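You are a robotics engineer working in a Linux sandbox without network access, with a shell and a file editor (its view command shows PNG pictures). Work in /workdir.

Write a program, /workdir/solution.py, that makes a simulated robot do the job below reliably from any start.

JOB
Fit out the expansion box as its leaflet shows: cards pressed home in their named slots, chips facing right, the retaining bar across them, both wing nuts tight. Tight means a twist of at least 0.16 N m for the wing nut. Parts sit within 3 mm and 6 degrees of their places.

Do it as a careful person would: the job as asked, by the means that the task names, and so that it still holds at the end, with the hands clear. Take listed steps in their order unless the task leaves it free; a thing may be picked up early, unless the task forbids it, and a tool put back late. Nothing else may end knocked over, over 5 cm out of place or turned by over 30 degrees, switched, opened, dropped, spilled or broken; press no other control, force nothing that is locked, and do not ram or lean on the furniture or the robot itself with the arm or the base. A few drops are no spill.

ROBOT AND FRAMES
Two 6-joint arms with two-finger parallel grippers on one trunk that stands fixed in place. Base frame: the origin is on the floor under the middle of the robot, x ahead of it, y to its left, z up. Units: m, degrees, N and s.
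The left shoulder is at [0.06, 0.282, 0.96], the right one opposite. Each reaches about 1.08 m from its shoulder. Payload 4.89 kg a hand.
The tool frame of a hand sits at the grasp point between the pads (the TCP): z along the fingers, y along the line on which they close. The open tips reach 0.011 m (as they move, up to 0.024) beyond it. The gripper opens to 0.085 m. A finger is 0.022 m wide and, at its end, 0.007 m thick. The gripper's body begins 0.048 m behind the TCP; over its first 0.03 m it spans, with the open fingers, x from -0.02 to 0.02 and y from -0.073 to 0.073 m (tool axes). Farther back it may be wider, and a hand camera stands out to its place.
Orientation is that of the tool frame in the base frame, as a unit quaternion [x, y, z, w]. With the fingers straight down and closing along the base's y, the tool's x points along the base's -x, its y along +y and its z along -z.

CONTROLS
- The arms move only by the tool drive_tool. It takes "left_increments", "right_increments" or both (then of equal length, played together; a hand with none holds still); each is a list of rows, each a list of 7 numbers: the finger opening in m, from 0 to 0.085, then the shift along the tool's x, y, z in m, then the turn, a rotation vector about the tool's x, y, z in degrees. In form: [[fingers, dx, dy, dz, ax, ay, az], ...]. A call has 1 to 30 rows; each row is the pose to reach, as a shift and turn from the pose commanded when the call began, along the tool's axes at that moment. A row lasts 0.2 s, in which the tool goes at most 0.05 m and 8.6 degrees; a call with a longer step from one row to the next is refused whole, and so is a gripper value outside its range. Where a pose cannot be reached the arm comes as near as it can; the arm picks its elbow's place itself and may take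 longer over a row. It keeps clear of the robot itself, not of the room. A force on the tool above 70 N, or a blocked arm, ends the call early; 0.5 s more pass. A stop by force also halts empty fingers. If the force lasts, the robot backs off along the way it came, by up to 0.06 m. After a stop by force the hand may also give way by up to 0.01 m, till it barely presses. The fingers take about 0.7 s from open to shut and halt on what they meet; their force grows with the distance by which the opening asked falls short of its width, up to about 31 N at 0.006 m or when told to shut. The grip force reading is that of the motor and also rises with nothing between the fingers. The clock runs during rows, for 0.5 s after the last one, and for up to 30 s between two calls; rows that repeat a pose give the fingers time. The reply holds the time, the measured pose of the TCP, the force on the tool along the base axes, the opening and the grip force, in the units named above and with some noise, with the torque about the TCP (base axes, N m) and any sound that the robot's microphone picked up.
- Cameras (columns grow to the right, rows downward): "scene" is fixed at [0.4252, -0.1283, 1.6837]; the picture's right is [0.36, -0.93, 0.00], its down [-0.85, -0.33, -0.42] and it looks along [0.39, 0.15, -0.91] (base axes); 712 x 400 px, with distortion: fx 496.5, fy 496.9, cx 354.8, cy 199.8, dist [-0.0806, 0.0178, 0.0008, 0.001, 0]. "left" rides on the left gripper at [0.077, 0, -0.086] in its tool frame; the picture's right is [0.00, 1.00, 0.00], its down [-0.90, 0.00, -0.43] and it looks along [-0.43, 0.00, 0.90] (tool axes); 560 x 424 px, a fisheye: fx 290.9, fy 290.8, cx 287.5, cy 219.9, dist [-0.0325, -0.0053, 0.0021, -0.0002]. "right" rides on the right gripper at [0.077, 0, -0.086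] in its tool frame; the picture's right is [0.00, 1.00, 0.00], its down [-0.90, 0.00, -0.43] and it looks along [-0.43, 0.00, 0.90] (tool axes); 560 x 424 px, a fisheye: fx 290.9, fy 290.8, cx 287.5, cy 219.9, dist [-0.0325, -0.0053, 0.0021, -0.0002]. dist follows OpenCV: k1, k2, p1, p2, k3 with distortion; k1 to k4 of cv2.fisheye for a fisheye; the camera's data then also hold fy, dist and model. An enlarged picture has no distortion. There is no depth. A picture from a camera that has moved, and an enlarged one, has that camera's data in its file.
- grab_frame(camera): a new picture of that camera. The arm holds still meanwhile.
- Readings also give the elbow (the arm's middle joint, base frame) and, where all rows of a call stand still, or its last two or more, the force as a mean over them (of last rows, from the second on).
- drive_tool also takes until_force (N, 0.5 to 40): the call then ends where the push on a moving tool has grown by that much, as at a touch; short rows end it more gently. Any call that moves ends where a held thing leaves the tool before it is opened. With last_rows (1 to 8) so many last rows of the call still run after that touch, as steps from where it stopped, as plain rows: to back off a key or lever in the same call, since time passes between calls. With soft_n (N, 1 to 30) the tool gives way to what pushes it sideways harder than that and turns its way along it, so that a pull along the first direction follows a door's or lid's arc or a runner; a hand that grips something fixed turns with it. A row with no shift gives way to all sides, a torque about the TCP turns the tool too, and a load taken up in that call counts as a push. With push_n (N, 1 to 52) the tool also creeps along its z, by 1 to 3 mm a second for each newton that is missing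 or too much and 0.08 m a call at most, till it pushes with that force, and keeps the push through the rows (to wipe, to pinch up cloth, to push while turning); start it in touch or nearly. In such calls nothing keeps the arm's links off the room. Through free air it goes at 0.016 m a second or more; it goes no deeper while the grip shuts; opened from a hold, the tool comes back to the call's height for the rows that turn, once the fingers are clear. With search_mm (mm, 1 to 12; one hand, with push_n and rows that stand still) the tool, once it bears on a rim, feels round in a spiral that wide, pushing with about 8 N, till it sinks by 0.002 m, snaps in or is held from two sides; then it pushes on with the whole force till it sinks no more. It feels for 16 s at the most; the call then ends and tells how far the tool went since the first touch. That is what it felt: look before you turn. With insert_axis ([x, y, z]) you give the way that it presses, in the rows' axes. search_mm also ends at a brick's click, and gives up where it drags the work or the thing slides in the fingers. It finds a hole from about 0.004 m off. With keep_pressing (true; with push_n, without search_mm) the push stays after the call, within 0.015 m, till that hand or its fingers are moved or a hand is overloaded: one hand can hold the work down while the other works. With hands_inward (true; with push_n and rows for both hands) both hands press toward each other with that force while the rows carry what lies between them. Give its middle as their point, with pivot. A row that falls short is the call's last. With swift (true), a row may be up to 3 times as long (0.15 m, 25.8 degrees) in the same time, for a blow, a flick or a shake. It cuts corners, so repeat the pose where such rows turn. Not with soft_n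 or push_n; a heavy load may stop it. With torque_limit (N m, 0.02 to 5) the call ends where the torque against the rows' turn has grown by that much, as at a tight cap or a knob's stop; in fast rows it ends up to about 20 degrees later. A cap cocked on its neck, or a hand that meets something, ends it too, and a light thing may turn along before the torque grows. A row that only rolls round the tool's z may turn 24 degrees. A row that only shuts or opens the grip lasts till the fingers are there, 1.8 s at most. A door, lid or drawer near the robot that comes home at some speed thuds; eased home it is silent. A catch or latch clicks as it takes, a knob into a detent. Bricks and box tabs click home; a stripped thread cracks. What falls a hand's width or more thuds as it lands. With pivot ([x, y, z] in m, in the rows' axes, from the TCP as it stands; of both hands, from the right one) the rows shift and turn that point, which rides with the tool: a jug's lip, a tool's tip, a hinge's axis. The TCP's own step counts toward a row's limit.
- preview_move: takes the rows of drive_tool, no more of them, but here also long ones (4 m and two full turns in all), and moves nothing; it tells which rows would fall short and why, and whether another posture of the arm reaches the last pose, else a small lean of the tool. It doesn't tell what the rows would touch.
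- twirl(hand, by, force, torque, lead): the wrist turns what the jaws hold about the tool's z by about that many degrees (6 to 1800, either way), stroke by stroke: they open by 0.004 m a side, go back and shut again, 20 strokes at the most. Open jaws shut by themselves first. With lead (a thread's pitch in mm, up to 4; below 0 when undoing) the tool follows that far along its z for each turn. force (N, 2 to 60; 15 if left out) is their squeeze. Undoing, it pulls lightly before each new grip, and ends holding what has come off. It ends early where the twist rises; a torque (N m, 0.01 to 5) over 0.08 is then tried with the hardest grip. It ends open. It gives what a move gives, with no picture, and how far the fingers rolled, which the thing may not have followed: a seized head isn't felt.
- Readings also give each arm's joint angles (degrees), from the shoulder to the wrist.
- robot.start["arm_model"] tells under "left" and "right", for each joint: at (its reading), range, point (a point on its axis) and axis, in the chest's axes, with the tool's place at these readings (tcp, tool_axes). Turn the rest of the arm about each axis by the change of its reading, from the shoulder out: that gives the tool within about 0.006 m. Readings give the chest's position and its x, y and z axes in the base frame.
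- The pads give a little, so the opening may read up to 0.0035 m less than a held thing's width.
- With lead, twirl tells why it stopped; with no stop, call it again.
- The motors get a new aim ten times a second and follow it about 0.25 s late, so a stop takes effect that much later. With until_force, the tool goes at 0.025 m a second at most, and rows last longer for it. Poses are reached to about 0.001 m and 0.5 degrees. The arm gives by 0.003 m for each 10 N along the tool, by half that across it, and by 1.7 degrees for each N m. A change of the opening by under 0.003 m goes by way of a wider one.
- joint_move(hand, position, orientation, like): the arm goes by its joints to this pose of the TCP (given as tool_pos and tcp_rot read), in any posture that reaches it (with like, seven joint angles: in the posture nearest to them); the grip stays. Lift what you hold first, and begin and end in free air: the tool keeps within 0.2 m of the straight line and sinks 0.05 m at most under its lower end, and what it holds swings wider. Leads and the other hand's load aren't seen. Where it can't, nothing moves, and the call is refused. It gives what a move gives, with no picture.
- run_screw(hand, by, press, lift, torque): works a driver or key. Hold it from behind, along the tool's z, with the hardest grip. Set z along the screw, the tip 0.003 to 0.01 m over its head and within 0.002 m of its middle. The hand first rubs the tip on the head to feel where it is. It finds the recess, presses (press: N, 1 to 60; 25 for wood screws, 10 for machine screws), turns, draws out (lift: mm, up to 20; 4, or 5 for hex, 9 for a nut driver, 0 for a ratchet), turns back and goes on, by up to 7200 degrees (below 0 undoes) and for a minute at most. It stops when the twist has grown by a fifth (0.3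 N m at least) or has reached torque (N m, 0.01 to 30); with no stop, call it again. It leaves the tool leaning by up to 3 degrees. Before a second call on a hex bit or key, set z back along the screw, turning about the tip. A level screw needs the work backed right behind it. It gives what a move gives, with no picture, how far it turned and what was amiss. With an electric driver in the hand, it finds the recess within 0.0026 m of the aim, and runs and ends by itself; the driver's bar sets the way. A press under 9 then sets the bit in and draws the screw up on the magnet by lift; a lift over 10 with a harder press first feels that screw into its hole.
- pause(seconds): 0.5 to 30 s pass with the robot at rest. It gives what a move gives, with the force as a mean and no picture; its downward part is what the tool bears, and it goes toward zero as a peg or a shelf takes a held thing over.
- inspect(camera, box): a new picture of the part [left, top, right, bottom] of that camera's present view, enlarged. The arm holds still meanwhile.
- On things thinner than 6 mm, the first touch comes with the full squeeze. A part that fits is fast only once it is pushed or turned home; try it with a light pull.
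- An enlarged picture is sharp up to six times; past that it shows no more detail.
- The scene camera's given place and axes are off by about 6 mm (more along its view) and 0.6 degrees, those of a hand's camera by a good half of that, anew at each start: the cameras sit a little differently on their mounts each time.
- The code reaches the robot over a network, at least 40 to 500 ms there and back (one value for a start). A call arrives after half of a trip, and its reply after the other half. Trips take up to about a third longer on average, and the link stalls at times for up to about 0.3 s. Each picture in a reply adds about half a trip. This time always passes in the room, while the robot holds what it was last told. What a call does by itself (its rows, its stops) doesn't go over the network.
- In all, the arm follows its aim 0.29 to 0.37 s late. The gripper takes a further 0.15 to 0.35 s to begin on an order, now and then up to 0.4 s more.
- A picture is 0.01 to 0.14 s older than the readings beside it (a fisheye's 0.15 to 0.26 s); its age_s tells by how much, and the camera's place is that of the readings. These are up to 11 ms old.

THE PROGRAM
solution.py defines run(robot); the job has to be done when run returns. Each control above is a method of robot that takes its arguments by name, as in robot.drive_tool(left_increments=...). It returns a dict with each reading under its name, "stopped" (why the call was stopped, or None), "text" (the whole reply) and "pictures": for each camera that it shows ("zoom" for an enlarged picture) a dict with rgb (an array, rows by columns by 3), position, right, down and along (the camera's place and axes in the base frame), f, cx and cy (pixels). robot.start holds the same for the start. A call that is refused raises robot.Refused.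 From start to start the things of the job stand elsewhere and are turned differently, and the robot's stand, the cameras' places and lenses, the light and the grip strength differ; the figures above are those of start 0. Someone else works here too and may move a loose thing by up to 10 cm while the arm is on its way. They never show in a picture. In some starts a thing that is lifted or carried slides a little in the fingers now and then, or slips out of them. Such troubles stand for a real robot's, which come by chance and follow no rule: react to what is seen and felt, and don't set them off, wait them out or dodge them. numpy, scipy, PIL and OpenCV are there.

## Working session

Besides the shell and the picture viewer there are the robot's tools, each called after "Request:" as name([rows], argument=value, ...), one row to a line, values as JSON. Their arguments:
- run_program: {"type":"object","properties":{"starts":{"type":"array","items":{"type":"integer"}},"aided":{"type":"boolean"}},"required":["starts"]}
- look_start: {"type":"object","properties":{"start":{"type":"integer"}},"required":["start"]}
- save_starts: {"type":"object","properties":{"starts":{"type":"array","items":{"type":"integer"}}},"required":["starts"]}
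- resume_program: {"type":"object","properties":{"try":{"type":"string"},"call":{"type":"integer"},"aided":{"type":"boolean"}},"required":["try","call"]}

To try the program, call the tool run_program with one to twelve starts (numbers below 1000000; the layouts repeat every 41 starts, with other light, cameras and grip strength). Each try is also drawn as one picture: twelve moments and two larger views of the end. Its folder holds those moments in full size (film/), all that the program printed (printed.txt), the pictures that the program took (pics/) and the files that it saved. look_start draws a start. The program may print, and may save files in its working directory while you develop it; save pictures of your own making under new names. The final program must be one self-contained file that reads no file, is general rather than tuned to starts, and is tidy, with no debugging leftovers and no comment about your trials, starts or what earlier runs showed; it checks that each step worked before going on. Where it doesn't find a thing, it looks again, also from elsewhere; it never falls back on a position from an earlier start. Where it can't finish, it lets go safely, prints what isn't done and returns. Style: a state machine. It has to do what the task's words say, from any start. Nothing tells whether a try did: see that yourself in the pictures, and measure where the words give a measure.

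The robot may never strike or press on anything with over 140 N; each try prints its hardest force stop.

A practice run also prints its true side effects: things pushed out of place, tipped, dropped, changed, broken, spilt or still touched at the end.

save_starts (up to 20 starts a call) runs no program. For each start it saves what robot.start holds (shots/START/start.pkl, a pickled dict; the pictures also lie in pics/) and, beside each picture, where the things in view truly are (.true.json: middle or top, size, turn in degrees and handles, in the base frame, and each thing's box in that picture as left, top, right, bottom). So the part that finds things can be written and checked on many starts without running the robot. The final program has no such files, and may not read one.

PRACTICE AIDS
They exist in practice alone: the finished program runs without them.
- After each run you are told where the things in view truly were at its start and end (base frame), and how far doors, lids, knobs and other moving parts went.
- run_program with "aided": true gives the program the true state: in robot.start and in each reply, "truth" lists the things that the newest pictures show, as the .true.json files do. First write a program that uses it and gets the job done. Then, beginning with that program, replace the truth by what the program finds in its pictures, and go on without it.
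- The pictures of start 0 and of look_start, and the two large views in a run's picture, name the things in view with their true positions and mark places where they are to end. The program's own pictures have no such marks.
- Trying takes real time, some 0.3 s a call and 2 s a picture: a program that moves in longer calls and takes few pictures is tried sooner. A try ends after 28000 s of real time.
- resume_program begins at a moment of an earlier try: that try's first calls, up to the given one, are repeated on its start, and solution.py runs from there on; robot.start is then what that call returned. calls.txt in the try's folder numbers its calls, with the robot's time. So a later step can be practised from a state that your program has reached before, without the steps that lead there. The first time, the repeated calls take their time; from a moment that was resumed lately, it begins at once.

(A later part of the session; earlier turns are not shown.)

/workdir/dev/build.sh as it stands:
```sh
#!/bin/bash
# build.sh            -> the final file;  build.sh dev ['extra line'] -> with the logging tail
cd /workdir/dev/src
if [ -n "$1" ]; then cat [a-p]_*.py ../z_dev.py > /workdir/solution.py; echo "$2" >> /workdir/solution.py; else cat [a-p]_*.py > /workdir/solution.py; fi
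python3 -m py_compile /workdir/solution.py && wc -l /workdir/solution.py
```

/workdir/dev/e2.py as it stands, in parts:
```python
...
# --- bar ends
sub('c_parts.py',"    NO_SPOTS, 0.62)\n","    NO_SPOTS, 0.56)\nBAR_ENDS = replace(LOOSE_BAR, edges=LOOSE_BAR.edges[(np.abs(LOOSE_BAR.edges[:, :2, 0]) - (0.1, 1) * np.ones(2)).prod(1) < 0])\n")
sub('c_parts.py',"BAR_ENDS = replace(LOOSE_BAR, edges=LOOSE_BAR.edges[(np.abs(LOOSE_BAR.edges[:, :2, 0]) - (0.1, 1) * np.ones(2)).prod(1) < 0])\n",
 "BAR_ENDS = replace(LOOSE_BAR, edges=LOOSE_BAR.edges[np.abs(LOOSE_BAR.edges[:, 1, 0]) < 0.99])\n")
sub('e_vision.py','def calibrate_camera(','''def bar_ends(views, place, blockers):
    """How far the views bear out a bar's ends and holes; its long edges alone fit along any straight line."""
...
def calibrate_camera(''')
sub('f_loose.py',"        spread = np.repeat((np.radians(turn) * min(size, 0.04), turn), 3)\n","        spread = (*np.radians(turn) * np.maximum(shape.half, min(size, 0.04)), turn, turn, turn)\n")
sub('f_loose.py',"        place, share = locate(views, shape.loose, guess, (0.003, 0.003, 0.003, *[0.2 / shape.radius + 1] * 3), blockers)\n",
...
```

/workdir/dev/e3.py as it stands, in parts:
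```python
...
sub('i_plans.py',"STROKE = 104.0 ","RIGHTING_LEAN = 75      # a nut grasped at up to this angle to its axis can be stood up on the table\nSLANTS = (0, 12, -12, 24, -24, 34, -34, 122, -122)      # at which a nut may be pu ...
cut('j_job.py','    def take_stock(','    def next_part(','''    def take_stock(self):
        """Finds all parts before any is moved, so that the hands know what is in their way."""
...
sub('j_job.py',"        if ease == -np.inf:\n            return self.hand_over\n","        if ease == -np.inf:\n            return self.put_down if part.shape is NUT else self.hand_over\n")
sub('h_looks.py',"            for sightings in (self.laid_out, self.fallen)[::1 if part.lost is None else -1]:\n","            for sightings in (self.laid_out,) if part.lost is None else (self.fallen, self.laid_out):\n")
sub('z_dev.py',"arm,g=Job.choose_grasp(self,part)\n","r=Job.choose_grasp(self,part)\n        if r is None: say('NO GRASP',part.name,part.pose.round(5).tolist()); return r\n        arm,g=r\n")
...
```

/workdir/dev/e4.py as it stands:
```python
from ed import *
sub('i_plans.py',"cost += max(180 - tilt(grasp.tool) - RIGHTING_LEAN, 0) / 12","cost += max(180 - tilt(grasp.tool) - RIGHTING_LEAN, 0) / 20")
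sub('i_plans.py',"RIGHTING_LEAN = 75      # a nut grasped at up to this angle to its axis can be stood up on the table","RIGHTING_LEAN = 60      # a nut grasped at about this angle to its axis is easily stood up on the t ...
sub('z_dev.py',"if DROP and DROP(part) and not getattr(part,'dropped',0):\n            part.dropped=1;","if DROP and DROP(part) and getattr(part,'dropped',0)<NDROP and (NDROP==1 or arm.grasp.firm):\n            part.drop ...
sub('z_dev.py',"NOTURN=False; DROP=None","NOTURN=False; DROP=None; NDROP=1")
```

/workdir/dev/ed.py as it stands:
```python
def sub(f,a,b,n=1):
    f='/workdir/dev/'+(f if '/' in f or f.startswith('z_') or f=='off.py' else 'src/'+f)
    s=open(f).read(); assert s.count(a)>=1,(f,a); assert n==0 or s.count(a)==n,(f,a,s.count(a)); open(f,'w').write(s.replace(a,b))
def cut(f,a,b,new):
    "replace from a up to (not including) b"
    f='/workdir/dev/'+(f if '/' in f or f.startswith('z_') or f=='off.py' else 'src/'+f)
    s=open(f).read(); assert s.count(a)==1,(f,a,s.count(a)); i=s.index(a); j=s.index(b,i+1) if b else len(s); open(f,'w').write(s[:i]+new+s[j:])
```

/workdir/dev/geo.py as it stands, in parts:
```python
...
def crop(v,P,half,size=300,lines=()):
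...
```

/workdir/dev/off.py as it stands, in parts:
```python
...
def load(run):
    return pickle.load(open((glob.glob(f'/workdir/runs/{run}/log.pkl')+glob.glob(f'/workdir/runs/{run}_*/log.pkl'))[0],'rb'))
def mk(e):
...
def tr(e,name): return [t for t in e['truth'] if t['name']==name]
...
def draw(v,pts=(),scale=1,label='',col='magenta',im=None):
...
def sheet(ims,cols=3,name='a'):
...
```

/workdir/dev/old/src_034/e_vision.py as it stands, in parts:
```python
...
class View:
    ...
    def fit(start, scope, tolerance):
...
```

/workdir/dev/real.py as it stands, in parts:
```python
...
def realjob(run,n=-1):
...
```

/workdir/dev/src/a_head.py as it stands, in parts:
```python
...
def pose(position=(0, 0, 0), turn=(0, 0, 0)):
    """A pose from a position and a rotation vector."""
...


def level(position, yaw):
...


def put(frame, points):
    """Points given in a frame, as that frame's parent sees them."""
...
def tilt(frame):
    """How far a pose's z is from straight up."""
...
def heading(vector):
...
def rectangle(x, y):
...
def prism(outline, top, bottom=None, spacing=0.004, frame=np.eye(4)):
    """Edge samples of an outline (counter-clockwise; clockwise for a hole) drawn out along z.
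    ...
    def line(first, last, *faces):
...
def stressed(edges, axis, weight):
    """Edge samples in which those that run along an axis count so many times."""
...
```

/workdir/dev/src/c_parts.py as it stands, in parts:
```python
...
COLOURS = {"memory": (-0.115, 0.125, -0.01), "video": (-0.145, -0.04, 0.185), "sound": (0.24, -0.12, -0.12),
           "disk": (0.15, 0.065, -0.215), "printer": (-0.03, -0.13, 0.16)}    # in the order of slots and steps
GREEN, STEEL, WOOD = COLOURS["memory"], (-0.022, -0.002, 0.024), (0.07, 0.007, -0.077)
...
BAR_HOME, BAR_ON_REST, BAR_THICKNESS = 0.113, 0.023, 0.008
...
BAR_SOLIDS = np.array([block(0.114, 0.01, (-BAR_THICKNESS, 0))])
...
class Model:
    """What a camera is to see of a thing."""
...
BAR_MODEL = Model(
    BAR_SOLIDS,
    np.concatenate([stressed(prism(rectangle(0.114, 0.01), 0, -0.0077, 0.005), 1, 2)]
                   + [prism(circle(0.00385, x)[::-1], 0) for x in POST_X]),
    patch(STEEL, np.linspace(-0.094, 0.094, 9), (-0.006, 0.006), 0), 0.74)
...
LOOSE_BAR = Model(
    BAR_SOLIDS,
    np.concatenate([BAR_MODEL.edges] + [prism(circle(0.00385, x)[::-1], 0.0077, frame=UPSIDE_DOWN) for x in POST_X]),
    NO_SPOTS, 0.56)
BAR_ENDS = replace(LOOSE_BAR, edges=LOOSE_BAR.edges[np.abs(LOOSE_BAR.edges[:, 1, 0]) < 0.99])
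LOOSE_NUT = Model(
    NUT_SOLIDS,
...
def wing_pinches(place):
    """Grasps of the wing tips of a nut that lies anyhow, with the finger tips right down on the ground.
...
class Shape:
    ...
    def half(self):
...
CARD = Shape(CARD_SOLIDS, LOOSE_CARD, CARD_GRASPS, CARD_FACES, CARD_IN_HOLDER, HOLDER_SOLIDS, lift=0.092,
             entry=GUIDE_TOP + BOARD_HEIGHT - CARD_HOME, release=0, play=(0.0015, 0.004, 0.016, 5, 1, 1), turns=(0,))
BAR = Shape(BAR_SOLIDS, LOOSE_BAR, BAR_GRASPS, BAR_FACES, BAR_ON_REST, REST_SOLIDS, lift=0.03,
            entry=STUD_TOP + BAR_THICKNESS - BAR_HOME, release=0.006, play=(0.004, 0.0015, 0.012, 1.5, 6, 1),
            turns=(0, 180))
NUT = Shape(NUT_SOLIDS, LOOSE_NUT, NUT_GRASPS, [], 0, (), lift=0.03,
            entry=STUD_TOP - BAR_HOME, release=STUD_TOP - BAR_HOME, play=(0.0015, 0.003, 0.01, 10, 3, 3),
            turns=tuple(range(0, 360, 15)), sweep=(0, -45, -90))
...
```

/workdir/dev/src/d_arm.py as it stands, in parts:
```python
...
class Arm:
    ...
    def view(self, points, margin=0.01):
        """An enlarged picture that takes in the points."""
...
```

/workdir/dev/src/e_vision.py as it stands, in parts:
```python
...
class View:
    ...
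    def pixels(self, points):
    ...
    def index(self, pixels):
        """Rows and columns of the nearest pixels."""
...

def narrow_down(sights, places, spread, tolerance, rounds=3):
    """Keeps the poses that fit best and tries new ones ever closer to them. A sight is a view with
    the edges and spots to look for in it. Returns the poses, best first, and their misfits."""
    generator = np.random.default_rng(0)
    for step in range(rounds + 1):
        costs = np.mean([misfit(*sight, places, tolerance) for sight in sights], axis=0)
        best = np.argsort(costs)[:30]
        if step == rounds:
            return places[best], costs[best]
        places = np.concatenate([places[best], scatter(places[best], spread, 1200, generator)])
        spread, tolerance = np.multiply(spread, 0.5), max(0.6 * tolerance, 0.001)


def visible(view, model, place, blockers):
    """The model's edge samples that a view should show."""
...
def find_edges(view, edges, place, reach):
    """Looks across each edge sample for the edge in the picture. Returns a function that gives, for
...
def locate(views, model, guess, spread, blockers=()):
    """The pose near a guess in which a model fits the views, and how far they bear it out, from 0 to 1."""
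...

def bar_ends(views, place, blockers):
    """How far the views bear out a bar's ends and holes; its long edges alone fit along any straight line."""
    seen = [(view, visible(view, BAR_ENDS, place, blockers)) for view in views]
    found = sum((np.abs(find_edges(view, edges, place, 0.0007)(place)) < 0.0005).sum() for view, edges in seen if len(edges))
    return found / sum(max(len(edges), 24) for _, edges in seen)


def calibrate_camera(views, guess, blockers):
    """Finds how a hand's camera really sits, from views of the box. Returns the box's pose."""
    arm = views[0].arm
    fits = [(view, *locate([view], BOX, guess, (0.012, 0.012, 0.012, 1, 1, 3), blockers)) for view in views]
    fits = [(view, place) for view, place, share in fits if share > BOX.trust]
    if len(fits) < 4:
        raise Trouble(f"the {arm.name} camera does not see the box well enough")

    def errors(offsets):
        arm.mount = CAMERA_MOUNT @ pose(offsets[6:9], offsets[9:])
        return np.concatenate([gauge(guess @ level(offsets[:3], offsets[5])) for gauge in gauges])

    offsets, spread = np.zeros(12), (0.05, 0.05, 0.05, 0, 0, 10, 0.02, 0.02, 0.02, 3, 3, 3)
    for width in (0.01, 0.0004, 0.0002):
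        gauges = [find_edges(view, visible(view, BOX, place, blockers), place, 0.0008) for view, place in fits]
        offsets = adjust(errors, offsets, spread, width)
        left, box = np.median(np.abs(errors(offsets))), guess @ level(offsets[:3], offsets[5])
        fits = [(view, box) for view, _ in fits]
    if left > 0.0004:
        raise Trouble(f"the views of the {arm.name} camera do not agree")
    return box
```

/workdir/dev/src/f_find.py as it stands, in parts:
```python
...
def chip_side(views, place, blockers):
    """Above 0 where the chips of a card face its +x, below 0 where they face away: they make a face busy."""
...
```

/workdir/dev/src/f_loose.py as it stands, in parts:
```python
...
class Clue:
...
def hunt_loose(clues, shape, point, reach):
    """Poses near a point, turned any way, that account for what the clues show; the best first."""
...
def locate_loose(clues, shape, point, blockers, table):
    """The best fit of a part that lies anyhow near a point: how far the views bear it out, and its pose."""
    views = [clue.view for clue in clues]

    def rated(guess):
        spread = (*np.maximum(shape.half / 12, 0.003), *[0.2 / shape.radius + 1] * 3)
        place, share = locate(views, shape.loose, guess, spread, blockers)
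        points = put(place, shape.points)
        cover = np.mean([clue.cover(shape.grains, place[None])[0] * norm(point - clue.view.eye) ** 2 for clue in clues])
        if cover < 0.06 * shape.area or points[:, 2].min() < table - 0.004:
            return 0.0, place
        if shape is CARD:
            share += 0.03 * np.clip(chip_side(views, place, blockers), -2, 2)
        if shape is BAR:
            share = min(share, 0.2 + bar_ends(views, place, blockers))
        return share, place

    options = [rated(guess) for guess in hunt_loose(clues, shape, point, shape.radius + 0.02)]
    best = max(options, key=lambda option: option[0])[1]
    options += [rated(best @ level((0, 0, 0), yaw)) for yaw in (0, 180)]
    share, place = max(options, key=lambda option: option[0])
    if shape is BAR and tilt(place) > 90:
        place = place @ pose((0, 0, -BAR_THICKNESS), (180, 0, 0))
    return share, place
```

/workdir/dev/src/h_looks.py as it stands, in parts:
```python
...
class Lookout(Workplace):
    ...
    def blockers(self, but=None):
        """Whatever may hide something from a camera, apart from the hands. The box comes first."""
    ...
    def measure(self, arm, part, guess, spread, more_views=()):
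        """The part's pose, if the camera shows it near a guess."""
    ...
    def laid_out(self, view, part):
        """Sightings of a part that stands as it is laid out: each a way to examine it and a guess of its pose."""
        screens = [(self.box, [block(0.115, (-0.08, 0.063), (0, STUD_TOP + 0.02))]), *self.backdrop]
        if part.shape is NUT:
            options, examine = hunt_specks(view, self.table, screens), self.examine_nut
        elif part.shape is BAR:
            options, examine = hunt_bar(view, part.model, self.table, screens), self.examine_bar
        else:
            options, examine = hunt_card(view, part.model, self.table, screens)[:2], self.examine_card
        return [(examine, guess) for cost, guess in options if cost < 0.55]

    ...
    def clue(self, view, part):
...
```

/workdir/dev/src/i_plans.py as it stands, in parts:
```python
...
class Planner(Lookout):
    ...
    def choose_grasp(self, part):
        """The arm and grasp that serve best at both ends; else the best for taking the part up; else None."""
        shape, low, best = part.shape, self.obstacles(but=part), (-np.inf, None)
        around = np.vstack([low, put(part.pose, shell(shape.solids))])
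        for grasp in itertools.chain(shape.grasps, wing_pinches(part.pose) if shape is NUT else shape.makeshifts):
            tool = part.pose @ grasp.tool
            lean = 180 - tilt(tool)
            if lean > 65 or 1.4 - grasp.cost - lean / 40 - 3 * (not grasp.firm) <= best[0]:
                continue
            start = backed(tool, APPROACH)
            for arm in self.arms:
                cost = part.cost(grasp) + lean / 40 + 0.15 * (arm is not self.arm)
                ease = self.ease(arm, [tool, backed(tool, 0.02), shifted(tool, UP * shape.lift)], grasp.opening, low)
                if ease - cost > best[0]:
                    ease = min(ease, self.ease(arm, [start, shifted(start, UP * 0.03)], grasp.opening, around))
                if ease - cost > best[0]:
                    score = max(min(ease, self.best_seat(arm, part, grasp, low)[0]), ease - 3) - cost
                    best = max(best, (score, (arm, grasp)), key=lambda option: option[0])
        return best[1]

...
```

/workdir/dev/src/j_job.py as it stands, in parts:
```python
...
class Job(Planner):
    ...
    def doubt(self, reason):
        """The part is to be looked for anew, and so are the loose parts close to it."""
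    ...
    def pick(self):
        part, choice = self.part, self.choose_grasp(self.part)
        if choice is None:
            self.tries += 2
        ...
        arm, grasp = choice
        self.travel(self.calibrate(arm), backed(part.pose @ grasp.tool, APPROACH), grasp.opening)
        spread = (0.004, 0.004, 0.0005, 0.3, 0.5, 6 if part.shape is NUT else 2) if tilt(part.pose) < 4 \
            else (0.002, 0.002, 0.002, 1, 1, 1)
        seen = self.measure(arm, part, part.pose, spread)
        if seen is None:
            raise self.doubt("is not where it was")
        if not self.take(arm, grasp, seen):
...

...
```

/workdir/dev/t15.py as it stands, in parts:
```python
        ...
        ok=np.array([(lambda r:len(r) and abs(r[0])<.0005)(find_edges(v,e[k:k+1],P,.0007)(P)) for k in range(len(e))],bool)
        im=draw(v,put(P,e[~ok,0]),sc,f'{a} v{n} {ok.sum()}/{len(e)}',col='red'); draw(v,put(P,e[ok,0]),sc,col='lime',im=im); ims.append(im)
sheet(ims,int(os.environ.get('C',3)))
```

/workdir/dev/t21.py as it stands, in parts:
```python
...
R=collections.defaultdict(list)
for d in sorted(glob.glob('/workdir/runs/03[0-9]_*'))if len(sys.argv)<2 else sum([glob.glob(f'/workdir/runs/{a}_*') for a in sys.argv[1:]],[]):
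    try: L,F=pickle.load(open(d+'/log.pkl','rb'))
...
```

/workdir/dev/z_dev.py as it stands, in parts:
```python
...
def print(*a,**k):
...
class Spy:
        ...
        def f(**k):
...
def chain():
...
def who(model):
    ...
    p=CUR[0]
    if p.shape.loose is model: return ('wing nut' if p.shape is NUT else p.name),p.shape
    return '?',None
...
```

View /workdir/view/a.png

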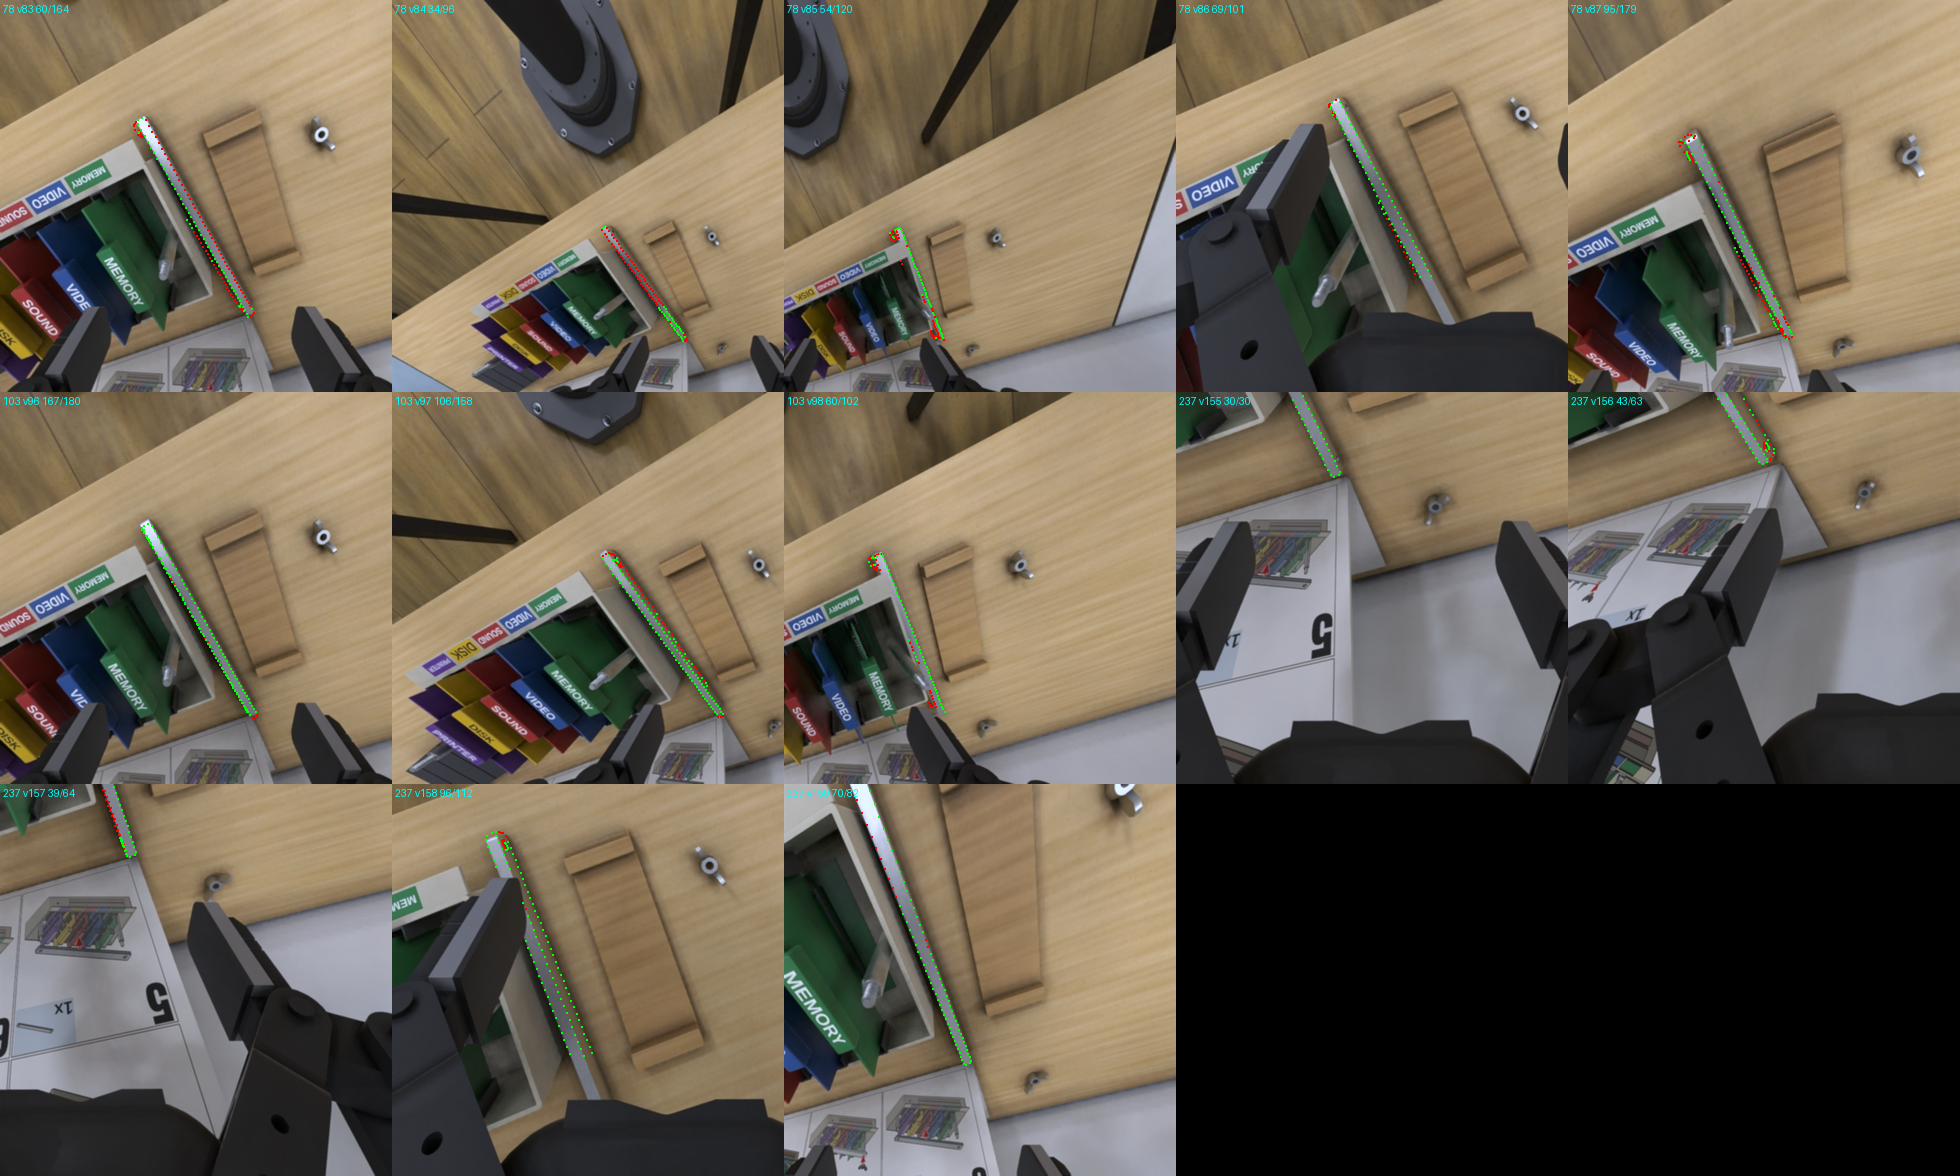

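```bash
cd /workdir/dev; python3 - <<'E'
from ed import *
cut('f_loose.py',"    def rated(guess):","        points = put(place, shape.points)",'''    def rated(guess, spread=(*np.maximum(shape.half / 12, 0.003), *[0.2 / shape.radius + 1] * 3), credit=0.0):
        place, share = locate(views, shape.loose, guess, spread, blockers)
''')
sub('f_loose.py',"        return share, place\n\n    options","        return share + credit, place\n\n    options")
sub('f_loose.py',"""for yaw in (0, 180)]
    share, place""","""for yaw in (0, 180)]
    if shape is BAR:        # its lower edges are faint, but on the table it can only lie flat or on edge
        for roll, height in ((0, shape.half[2]), (90, shape.half[1])):
            guess = level((*put(best, shape.middle)[:2], table + height), heading(best[:3, 0]))
            guess = guess @ pose(turn=(roll, 0, 0)) @ pose(-shape.middle)
            options.append(rated(guess, sliding(guess, 0.012, 2), 0.08))
    share, place""")
sub('e_vision.py',"def narrow_down(",'''def sliding(place, shift, turn):
    """The spread of a thing that may have slid and turned on what it lies on."""
    upward = place[2, :3] ** 2
    return (*(0.0005 + shift * (1 - upward)), *(0.4 + turn * upward))


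def narrow_down(''')
cut('j_job.py',"        spread = (0.004, 0.004, 0.0005, 0.3","        if seen is None:\n            raise self.doubt(\"is not where",'''        seen = self.measure(arm, part, part.pose, sliding(part.pose, 0.0035, 6 if part.shape is NUT else 2))
''')
cut('i_plans.py',"        for grasp in itertools.chain(shape.grasps, wing","            tool = part.pose @ grasp.tool",'''
        def options():
            yield from shape.grasps
            if best[0] < -1.6:
                yield from wing_pinches(part.pose) if shape is NUT else shape.makeshifts

        for grasp in options():
''')
E
cat > t23.py <<'E'
"redo loose fits: run fit..."
from real import *
for a in sys.argv[2:]:
    L,F=load(sys.argv[1]); f=F[int(a)]; j,_=realjob(sys.argv[1],f['views'][-1]); k=5 if 'bar' in f['name'] else 6 if 'nut' in f['name'] else list(COLOURS).index(f['name'].split()[0])
    for p in j.parts[:k]: p.seated=True
    p=j.parts[k]; p.pose=None; vs=[mk(L[n]) for n in f['views']]; t0=time.time()
    share,P=locate_loose([j.clue(v,p) for v in vs],p.shape,f['guess'][:3,3],j.blockers(p),j.table)
    t=min(tr(L[f['views'][-1]],f['name']),key=lambda t:norm(t['centre']-P[:3,3]))
    print(a,f'{f["share"]:.2f} -> {share:.2f}',((put(P,p.shape.middle)-t['centre'])*1000).round(1),f'tilt {tilt(P):.0f}/{t["tilt"]} {time.time()-t0:.0f}s',flush=True)
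E
python3 t23.py 035_start16 70 78 86 94 103 112 121 139 147 213 221 237; python3 t23.py 035_start10 70
```

```text
70 0.44 -> 0.47 [ 1.4  1.8 -0.4] tilt 82/90 16s
78 0.60 -> 0.60 [ 1.9 -3.3  1.6] tilt 67/90 22s
86 0.41 -> 0.49 [-7.6 -0.6 -0.1] tilt 90/90 14s
94 0.66 -> 0.63 [ 1.9 -0.7  0.5] tilt 84/90 22s
103 0.71 -> 0.58 [ 0.4  0.4 -0.3] tilt 90/90 12s
112 0.60 -> 0.62 [ 0.5  0.2 -0.4] tilt 90/90 14s
121 0.31 -> 0.28 [-106.   117.8  240.1] tilt 81/90 9s
139 0.45 -> 0.48 [36.8  2.9 10.8] tilt 74/90 11s
147 0.44 -> 0.47 [-8.   0.4 -0.2] tilt 90/90 21s
213 0.55 -> 0.58 [-0.9  0.6 -0.4] tilt 90/90 14s
221 0.44 -> 0.61 [-0.4  0.3 -0.2] tilt 90/90 24s
237 0.60 -> 0.70 [-0.2  0.3 -0.4] tilt 90/90 18s
70 0.84 -> 0.83 [-0.1 -0.5 -0. ] tilt 1/0 11s
```

```bash
cd /workdir/dev; cat > t24.py <<'E'
from real import *
L,F=load('035_start16'); j,_=realjob('035_start16',160)
for p in j.parts[:5]: p.seated=True
p=j.parts[5]; p.pose=None; B=j.blockers(p)
P=level((.8087,.0952,.7497),2.5)@pose(turn=(90,0,0))@pose(-BAR.middle)
top=replace(LOOSE_BAR,edges=LOOSE_BAR.edges[(LOOSE_BAR.edges[:,2:]@P[2,:3]).max(1)>.9])
ims=[]
for ns in([83,84,85],[86,87],[89,90,91],[96,97,98],[114,115,116]):
    vs=[mk(L[n]) for n in ns]
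    for m in(LOOSE_BAR,top):
        Q,s=locate(vs,m,P,sliding(P,.006,2),B); print(ns,round(s,2),round(bar_ends(vs,Q,B),2),(put(Q,BAR.middle)*1000).round(1),round(tilt(Q)))
    for v in vs[:3]:
        e=visible(v,LOOSE_BAR,Q,B)
        if len(e)<2 or len(ims)>5: continue
        ok=np.array([(lambda r:len(r) and abs(r[0])<.0005)(find_edges(v,e[k:k+1],Q,.0007)(Q)) for k in range(len(e))],bool)
        im=draw(v,put(Q,e[~ok,0]),2,f'{ok.sum()}/{len(e)}',col='red'); draw(v,put(Q,e[ok,0]),2,col='lime',im=im)
        c=v.pixels(put(Q,[BAR.middle]))[0]*2; ims.append(im.crop((c[0]-250,c[1]-350,c[0]+250,c[1]+350)))
sheet(ims,3)
E
python3 t24.py
```

```text
[83, 84, 85] 0.44 0.13 [808.5  98.5 749.7] 90
[83, 84, 85] 0.6 0.13 [809.4  98.4 749.9] 90
[86, 87] 0.63 0.42 [808.8  98.1 749.7] 90
[86, 87] 0.89 0.38 [808.7  98.2 749.7] 90
[89, 90, 91] 0.54 0.3 [808.4  98.6 749.8] 90
[89, 90, 91] 0.82 0.18 [809.2  98.6 749.9] 90
[96, 97, 98] 0.54 0.3 [808.4  99.4 749.7] 90
[96, 97, 98] 0.87 0.18 [809.1  99.4 749.8] 90
[114, 115, 116] 0.58 0.41 [808.4  95.9 749.5] 90
[114, 115, 116] 0.93 0.2 [807.6  95.7 749.8] 90
```

View /workdir/view/a.png

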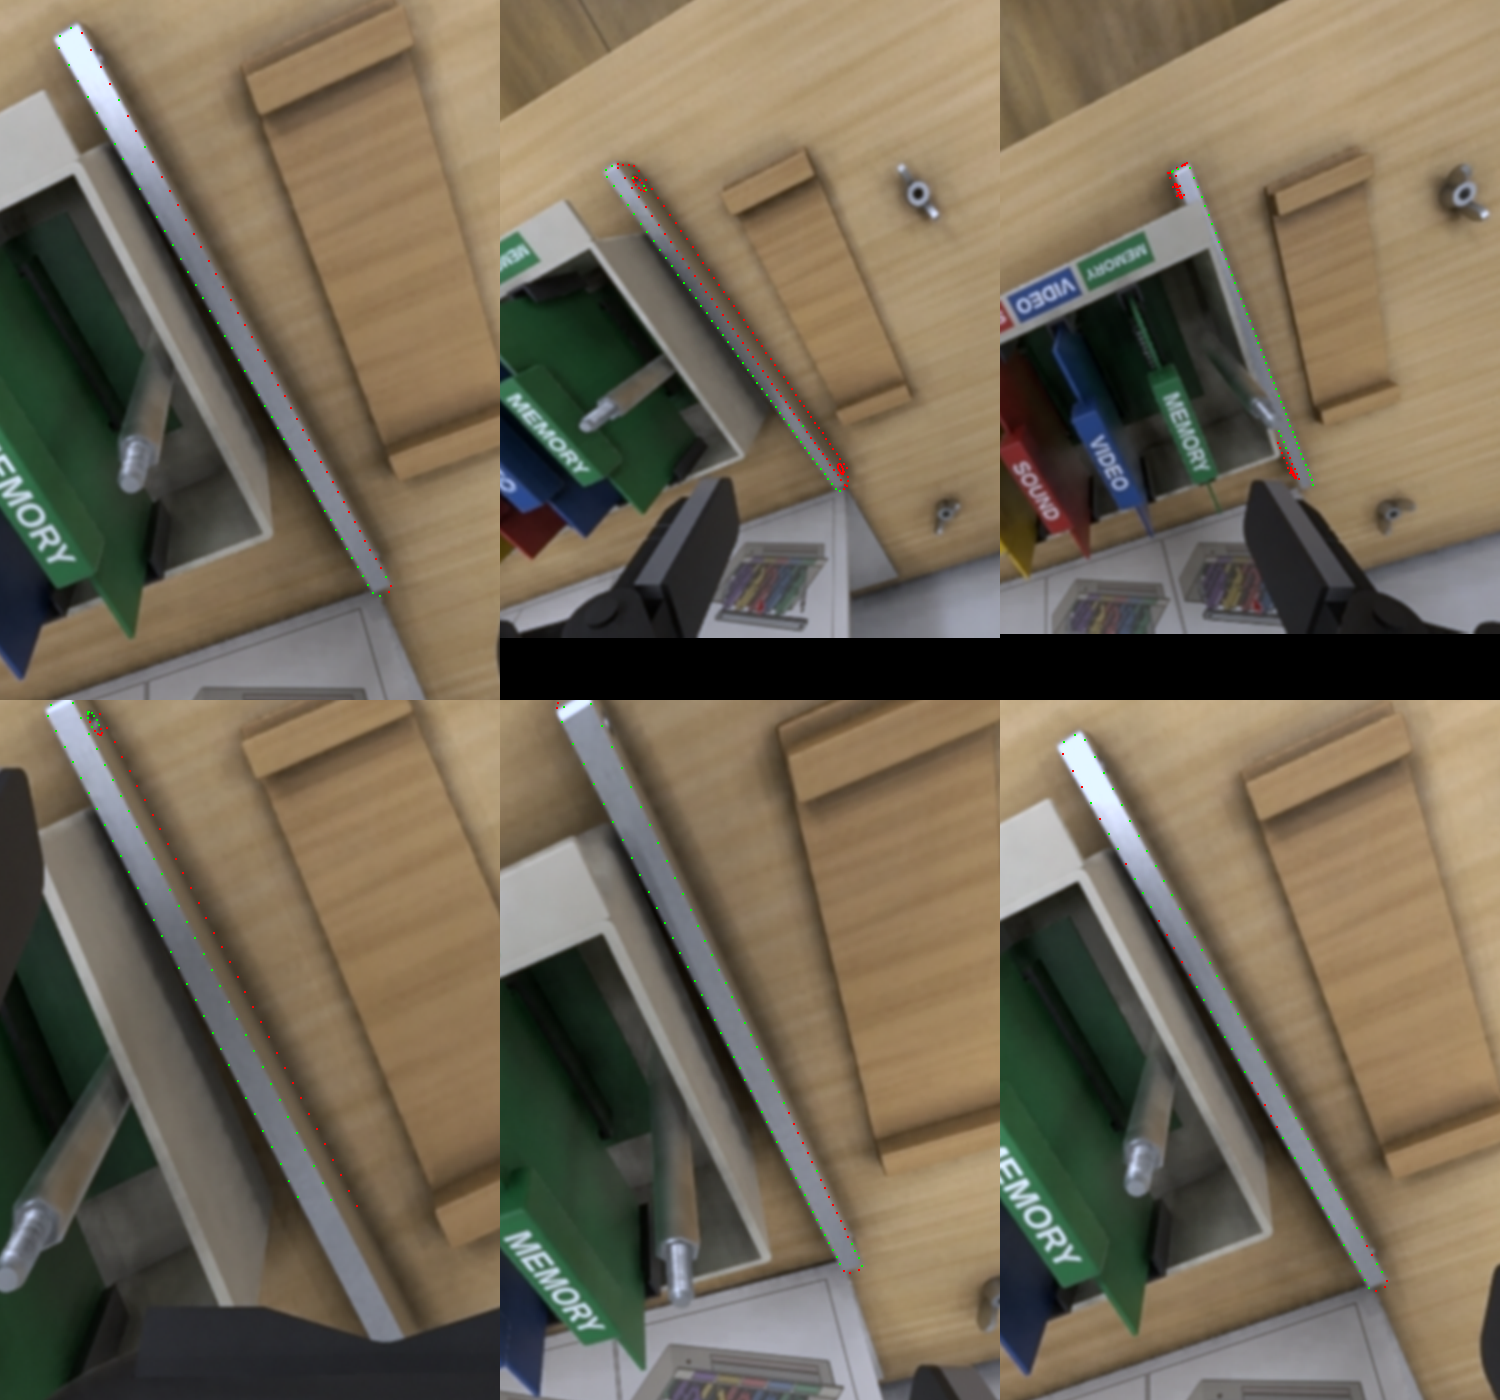

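```bash
cd /workdir/dev; python3 - <<'E'
from ed import *
sub('c_parts.py',"BAR_ENDS = replace(",'''BAR_ON_EDGE = Model(         # its sides mirror the table, so that only the face on top is to be seen
    BAR_SOLIDS,
    stressed(prism(rectangle(0.114, 0.0042), 0.01, frame=pose((0, 0, -0.004), (-90, 0, 0))), 2, 3),
    np.array([((x, 0.01, -0.004), STEEL) for x in np.linspace(-0.108, 0.108, 19)]), 0.7)
BAR_ENDS = replace(''')
cut('f_loose.py',"    def rated(guess,",None,'''    def rated(guess, model=shape.loose, spread=(*np.maximum(shape.half / 12, 0.003), *[0.2 / shape.radius + 1] * 3)):
        place, share = locate(views, model, guess, spread, blockers)
        cover = np.mean([clue.cover(shape.grains, place[None])[0] * norm(point - clue.view.eye) ** 2 for clue in clues])
        if cover < 0.06 * shape.area or put(place, shape.points)[:, 2].min() < table - 0.004:
            return 0.0, place
        if shape is CARD:
            share += 0.03 * np.clip(chip_side(views, place, blockers), -2, 2)
        if model is LOOSE_BAR:
            share = min(share, 0.2 + bar_ends(views, place, blockers))
        return share + shape.loose.trust - model.trust, place

    options = [rated(guess) for guess in hunt_loose(clues, shape, point, shape.radius + 0.02)]
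    best = max(options, key=lambda option: option[0])[1]
    options += [rated(best @ level((0, 0, 0), yaw)) for yaw in (0, 180)]
    if shape is BAR:        # on the table it can only lie flat or on edge
        options = [(share, place) for share, place in options if put(place, shape.points)[:, 2].max() > table + 0.03]
        for model, roll, height in ((LOOSE_BAR, 0, shape.half[2]), (BAR_ON_EDGE, 90, shape.half[1])):
            guess = level((*put(best, shape.middle)[:2], table + height), heading(best[:3, 0]))
            guess = guess @ pose(turn=(roll, 0, 0)) @ pose(-shape.middle)
            options.append(rated(guess, model, sliding(guess, 0.015, 2)))
    share, place = max(options, key=lambda option: option[0])
    if shape is BAR and tilt(place) > 100:
        place = place @ pose((0, 0, -BAR_THICKNESS), (180, 0, 0))
    return share, place
''')
sub('z_dev.py',"    if p.shape.loose is model:","    if p.shape.loose is model or model is BAR_ON_EDGE:")
E
(python3 t23.py 035_start16 70 78 86 94 103 112 121 139 147 > o1.txt &  python3 t23.py 035_start16 213 221 237 159 167 179 195; python3 t23.py 035_start10 70; wait; cat o1.txt); grep -h "LOOSE.*bar" /workdir/runs/03[23]_*/dev.txt /dev/null -H | cut -c15-190 | head -50
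```

```text
213 0.55 -> 0.85 [-1.2  0.4 -0.5] tilt 90/90 18s
221 0.44 -> 0.83 [-1.4  0.4 -0.4] tilt 90/90 28s
237 0.60 -> 0.85 [-1.6  0.6 -0.1] tilt 90/90 25s
159 0.27 -> 0.62 [94.4  4.6 -0.3] tilt 90/90 14s
167 0.33 -> 0.35 [-41.3  13.  166. ] tilt 85/90 19s
179 0.35 -> 0.35 [-116.5  462.   240.8] tilt 62/90 12s
195 0.29 -> 0.19 [ 44.1 464.5 238.8] tilt 90/90 10s
70 0.84 -> 0.26 [  0.   -1.  -15.4] tilt 0/0 17s
70 0.44 -> 0.75 [ 1.2  0.3 -0.6] tilt 90/90 19s
78 0.60 -> 0.77 [ 1.1  0.2 -0.6] tilt 90/90 27s
86 0.41 -> 0.81 [ 1.2  0.2 -0.3] tilt 90/90 17s
94 0.66 -> 0.82 [ 1.   0.2 -0.3] tilt 90/90 26s
103 0.71 -> 0.80 [ 1.1  0.1 -0.4] tilt 90/90 17s
112 0.60 -> 0.81 [ 1.2  0.3 -0.6] tilt 90/90 14s
121 0.31 -> 0.28 [-106.   117.8  240.1] tilt 99/90 10s
139 0.45 -> 0.80 [37.   2.1 -0.6] tilt 90/90 16s
147 0.44 -> 0.80 [-3.2  0.3 -0.5] tilt 90/90 22s
033_start11/dev.txt:1041s c625 LOOSE fit144 v137-139 retaining bar share 0.66 at [794.8 357.8 752.5] err [-0.3 -0.5 -0.3] yaw 0.1 tilt 2.5/0 5s
033_start3/dev.txt:967s c630 LOOSE fit114 v132-134 retaining bar share 0.62 at [755.6 176.6 749.9] err [-0.0  0.0  0.8] yaw -0.2 tilt 2.6/0 4s
033_start5/dev.txt:925s c570 LOOSE fit116 v115-117 retaining bar share 0.69 at [729.0 247.2 749.6] err [-0.4 -0.2  0.5] yaw 0.5 tilt 0.4/0 7s
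033_start6/dev.txt:1160s c667 LOOSE fit167 v147-149 retaining bar share 0.52 at [ 595.2 -451.6  757.5] err [-23.5  -4.3   9.1] yaw -0.6 tilt 23.6/23 5s
033_start6/dev.txt:1174s c673 LOOSE fit175 v147-151 retaining bar share 0.53 at [ 595.2 -451.6  757.5] err [-16.6  -3.1   6.3] yaw -0.6 tilt 22.7/23 7s
033_start6/dev.txt:1194s c682 LOOSE fit183 v152-154 retaining bar share 0.13 at [ 460.8 -564.7  756.1] err [-344.7 -228.0  128.8] yaw 62.4 tilt 60.2/23 4s
033_start6/dev.txt:1212s c691 LOOSE fit191 v155-157 retaining bar share 0.59 at [ 704.5 -425.9  757.1] err [-30.8  -5.7  11.7] yaw -0.6 tilt 24.2/23 4s
033_start6/dev.txt:1226s c697 LOOSE fit199 v155-159 retaining bar share 0.56 at [ 704.5 -425.9  757.1] err [-44.8  -8.3  16.9] yaw -0.6 tilt 23.2/23 8s
033_start6/dev.txt:1260s c715 LOOSE fit209 v163-165 retaining bar share 0.61 at [ 653.9 -457.4  746.4] err [-6.1 -1.1  3.0] yaw -0.6 tilt 22.6/23 5s
033_start6/dev.txt:1275s c721 LOOSE fit217 v163-167 retaining bar share 0.65 at [ 653.9 -457.4  746.4] err [-6.2 -1.2  3.0] yaw -0.6 tilt 22.8/23 8s
```

```bash
cd /workdir/dev; python3 - <<'E'
from ed import *
cut('c_parts.py',"BAR_ENDS = replace(","LOOSE_NUT = ","")
cut('e_vision.py',"def bar_ends(","def calibrate_camera",'''def bar_ends(views, model, place, blockers):
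    """How far the views bear out a bar's ends and holes; its long edges alone fit along any straight line."""
    shares = []
    for side in (1, -1):
        end = replace(model, edges=model.edges[(np.abs(model.edges[:, 1, 0]) < 0.99) & (side * model.edges[:, 0, 0] > 0)])
        seen = [(view, visible(view, end, place, blockers)) for view in views]
        misses = [find_edges(view, edges, place, 0.0007)(place) for view, edges in seen if len(edges)]
        shares.append((sum((np.abs(miss) < 0.0005).sum() for miss in misses) + 0.5)
                      / (sum(len(edges) for _, edges in seen) + 2))
    return np.mean(shares)


''')
sub('f_loose.py',"""        if model is LOOSE_BAR:
            share = min(share, 0.2 + bar_ends(views, place, blockers))
        return share + shape.loose.trust - model.trust, place""","""        share += shape.loose.trust - model.trust
        return min(share, 0.2 + bar_ends(views, model, place, blockers)) if shape is BAR else share, place""")
sub('f_loose.py',"        options = [(share, place) for share, place in options if put(place, shape.points)[:, 2].max() > table + 0.03]\n","")
sub('f_loose.py',"# on the table it can only lie flat or on edge","# most likely it lies on the table, flat or on edge")
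sub('h_looks.py',"bar_ends(views, place, blockers)","bar_ends(views, bar.model, place, blockers)")
E
cat > t25.py <<'E'
from off import *
R=[]
for d in sorted(glob.glob('/workdir/runs/03[0-9]_*')):
    try: L,F=pickle.load(open(d+'/log.pkl','rb'))
    except Exception: continue
    for k,f in enumerate(F):
        if 'examine_bar' in f['tag'] and f['share']>.6:
            ok=any(norm(put(f['place'],BAR.middle)-t['centre'])<.004 for t in tr(L[f['views'][-1]],f['name']))
            R.append((ok,round(float(bar_ends([mk(L[n]) for n in f['views']],BAR_MODEL,f['place'],f['blockers'])),2),round(float(f['share']),2),d[14:],k))
print(sorted(r for r in R if r[0])[:6]); print(sorted(r for r in R if not r[0])[-8:])
E
(python3 t23.py 035_start16 70 86 103 139 147 > o1.txt; python3 t23.py 033_start6 167 175 191 199 217 >> o1.txt) &  python3 t25.py; python3 t23.py 035_start16 213 221 237 159 167; python3 t23.py 035_start10 70;  python3 t23.py 033_start11 144; wait; cat o1.txt
```

```text
[(True, 0.6, 0.96, '032_start5', 57), (True, 0.62, 0.89, '030_start3', 61), (True, 0.62, 0.92, '035_start24', 17), (True, 0.64, 0.88, '032_start3', 70), (True, 0.64, 0.92, '035_start35', 17), (True, 0.64, 0.95, '030_start4', 57)]
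[(False, 0.42, 0.96, '032_start3', 79), (False, 0.43, 0.66, '035_start16', 170), (False, 0.43, 0.91, '032_start9', 64), (False, 0.47, 0.6, '032_start37', 66), (False, 0.47, 0.97, '032_start37', 72), (False, 0.48, 0.93, '032_start9', 65), (False, 0.52, 0.62, '032_start5', 60), (False, 0.6, 0.62, '032_start5', 61)]
213 0.55 -> 0.79 [-1.2  0.4 -0.5] tilt 90/90 16s
221 0.44 -> 0.69 [-1.4  0.4 -0.4] tilt 90/90 22s
237 0.60 -> 0.81 [ 0.8  0.7 -0.1] tilt 90/90 24s
159 0.27 -> 0.49 [94.8  5.   6.9] tilt 93/90 14s
167 0.33 -> 0.58 [-35.8  13.7 140.5] tilt 80/90 18s
70 0.84 -> 0.82 [-0.1 -0.6 -0.2] tilt 3/0 20s
144 0.66 -> 0.67 [-0.3 -0.4 -0.2] tilt 3/0 19s
70 0.44 -> 0.64 [ 1.2  0.3 -0.6] tilt 90/90 14s
86 0.41 -> 0.64 [ 1.2  0.2 -0.3] tilt 90/90 16s
103 0.71 -> 0.64 [ 1.1  0.1 -0.4] tilt 90/90 15s
139 0.45 -> 0.50 [48.9  3.5 10.2] tilt 73/90 13s
147 0.44 -> 0.47 [-24.9  -1.4  -0.1] tilt 83/90 26s
167 0.52 -> 0.39 [-166.7  104.9  156.6] tilt 68/23 12s
175 0.53 -> 0.76 [0.2 0.  0.4] tilt 23/23 22s
191 0.59 -> 0.79 [0.3 0.1 0.3] tilt 22/23 19s
199 0.56 -> 0.80 [0.3 0.1 0.6] tilt 23/23 24s
217 0.65 -> 0.53 [0.1 0.4 0.3] tilt 19/23 20s
```

```bash
cd /workdir/dev; python3 - <<'E'
from ed import *
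sub('f_loose.py',"""        share += shape.loose.trust - model.trust
        return min(share, 0.2 + bar_ends(views, model, place, blockers)) if shape is BAR else share, place""","""        if shape is BAR:
            share *= min(bar_ends(views, model, place, blockers) / 0.44, 1)
        return share + shape.loose.trust - model.trust, place""")
E
./build.sh dev 'NOTURN=True; GALLERY=True; TRIES=9; NDROP=3; CAP=1100; DROP=lambda p: True; SKIP=["memory card","video card","sound card","disk card","printer card","retaining bar"]'
```

```text
2219 /workdir/solution.py
```

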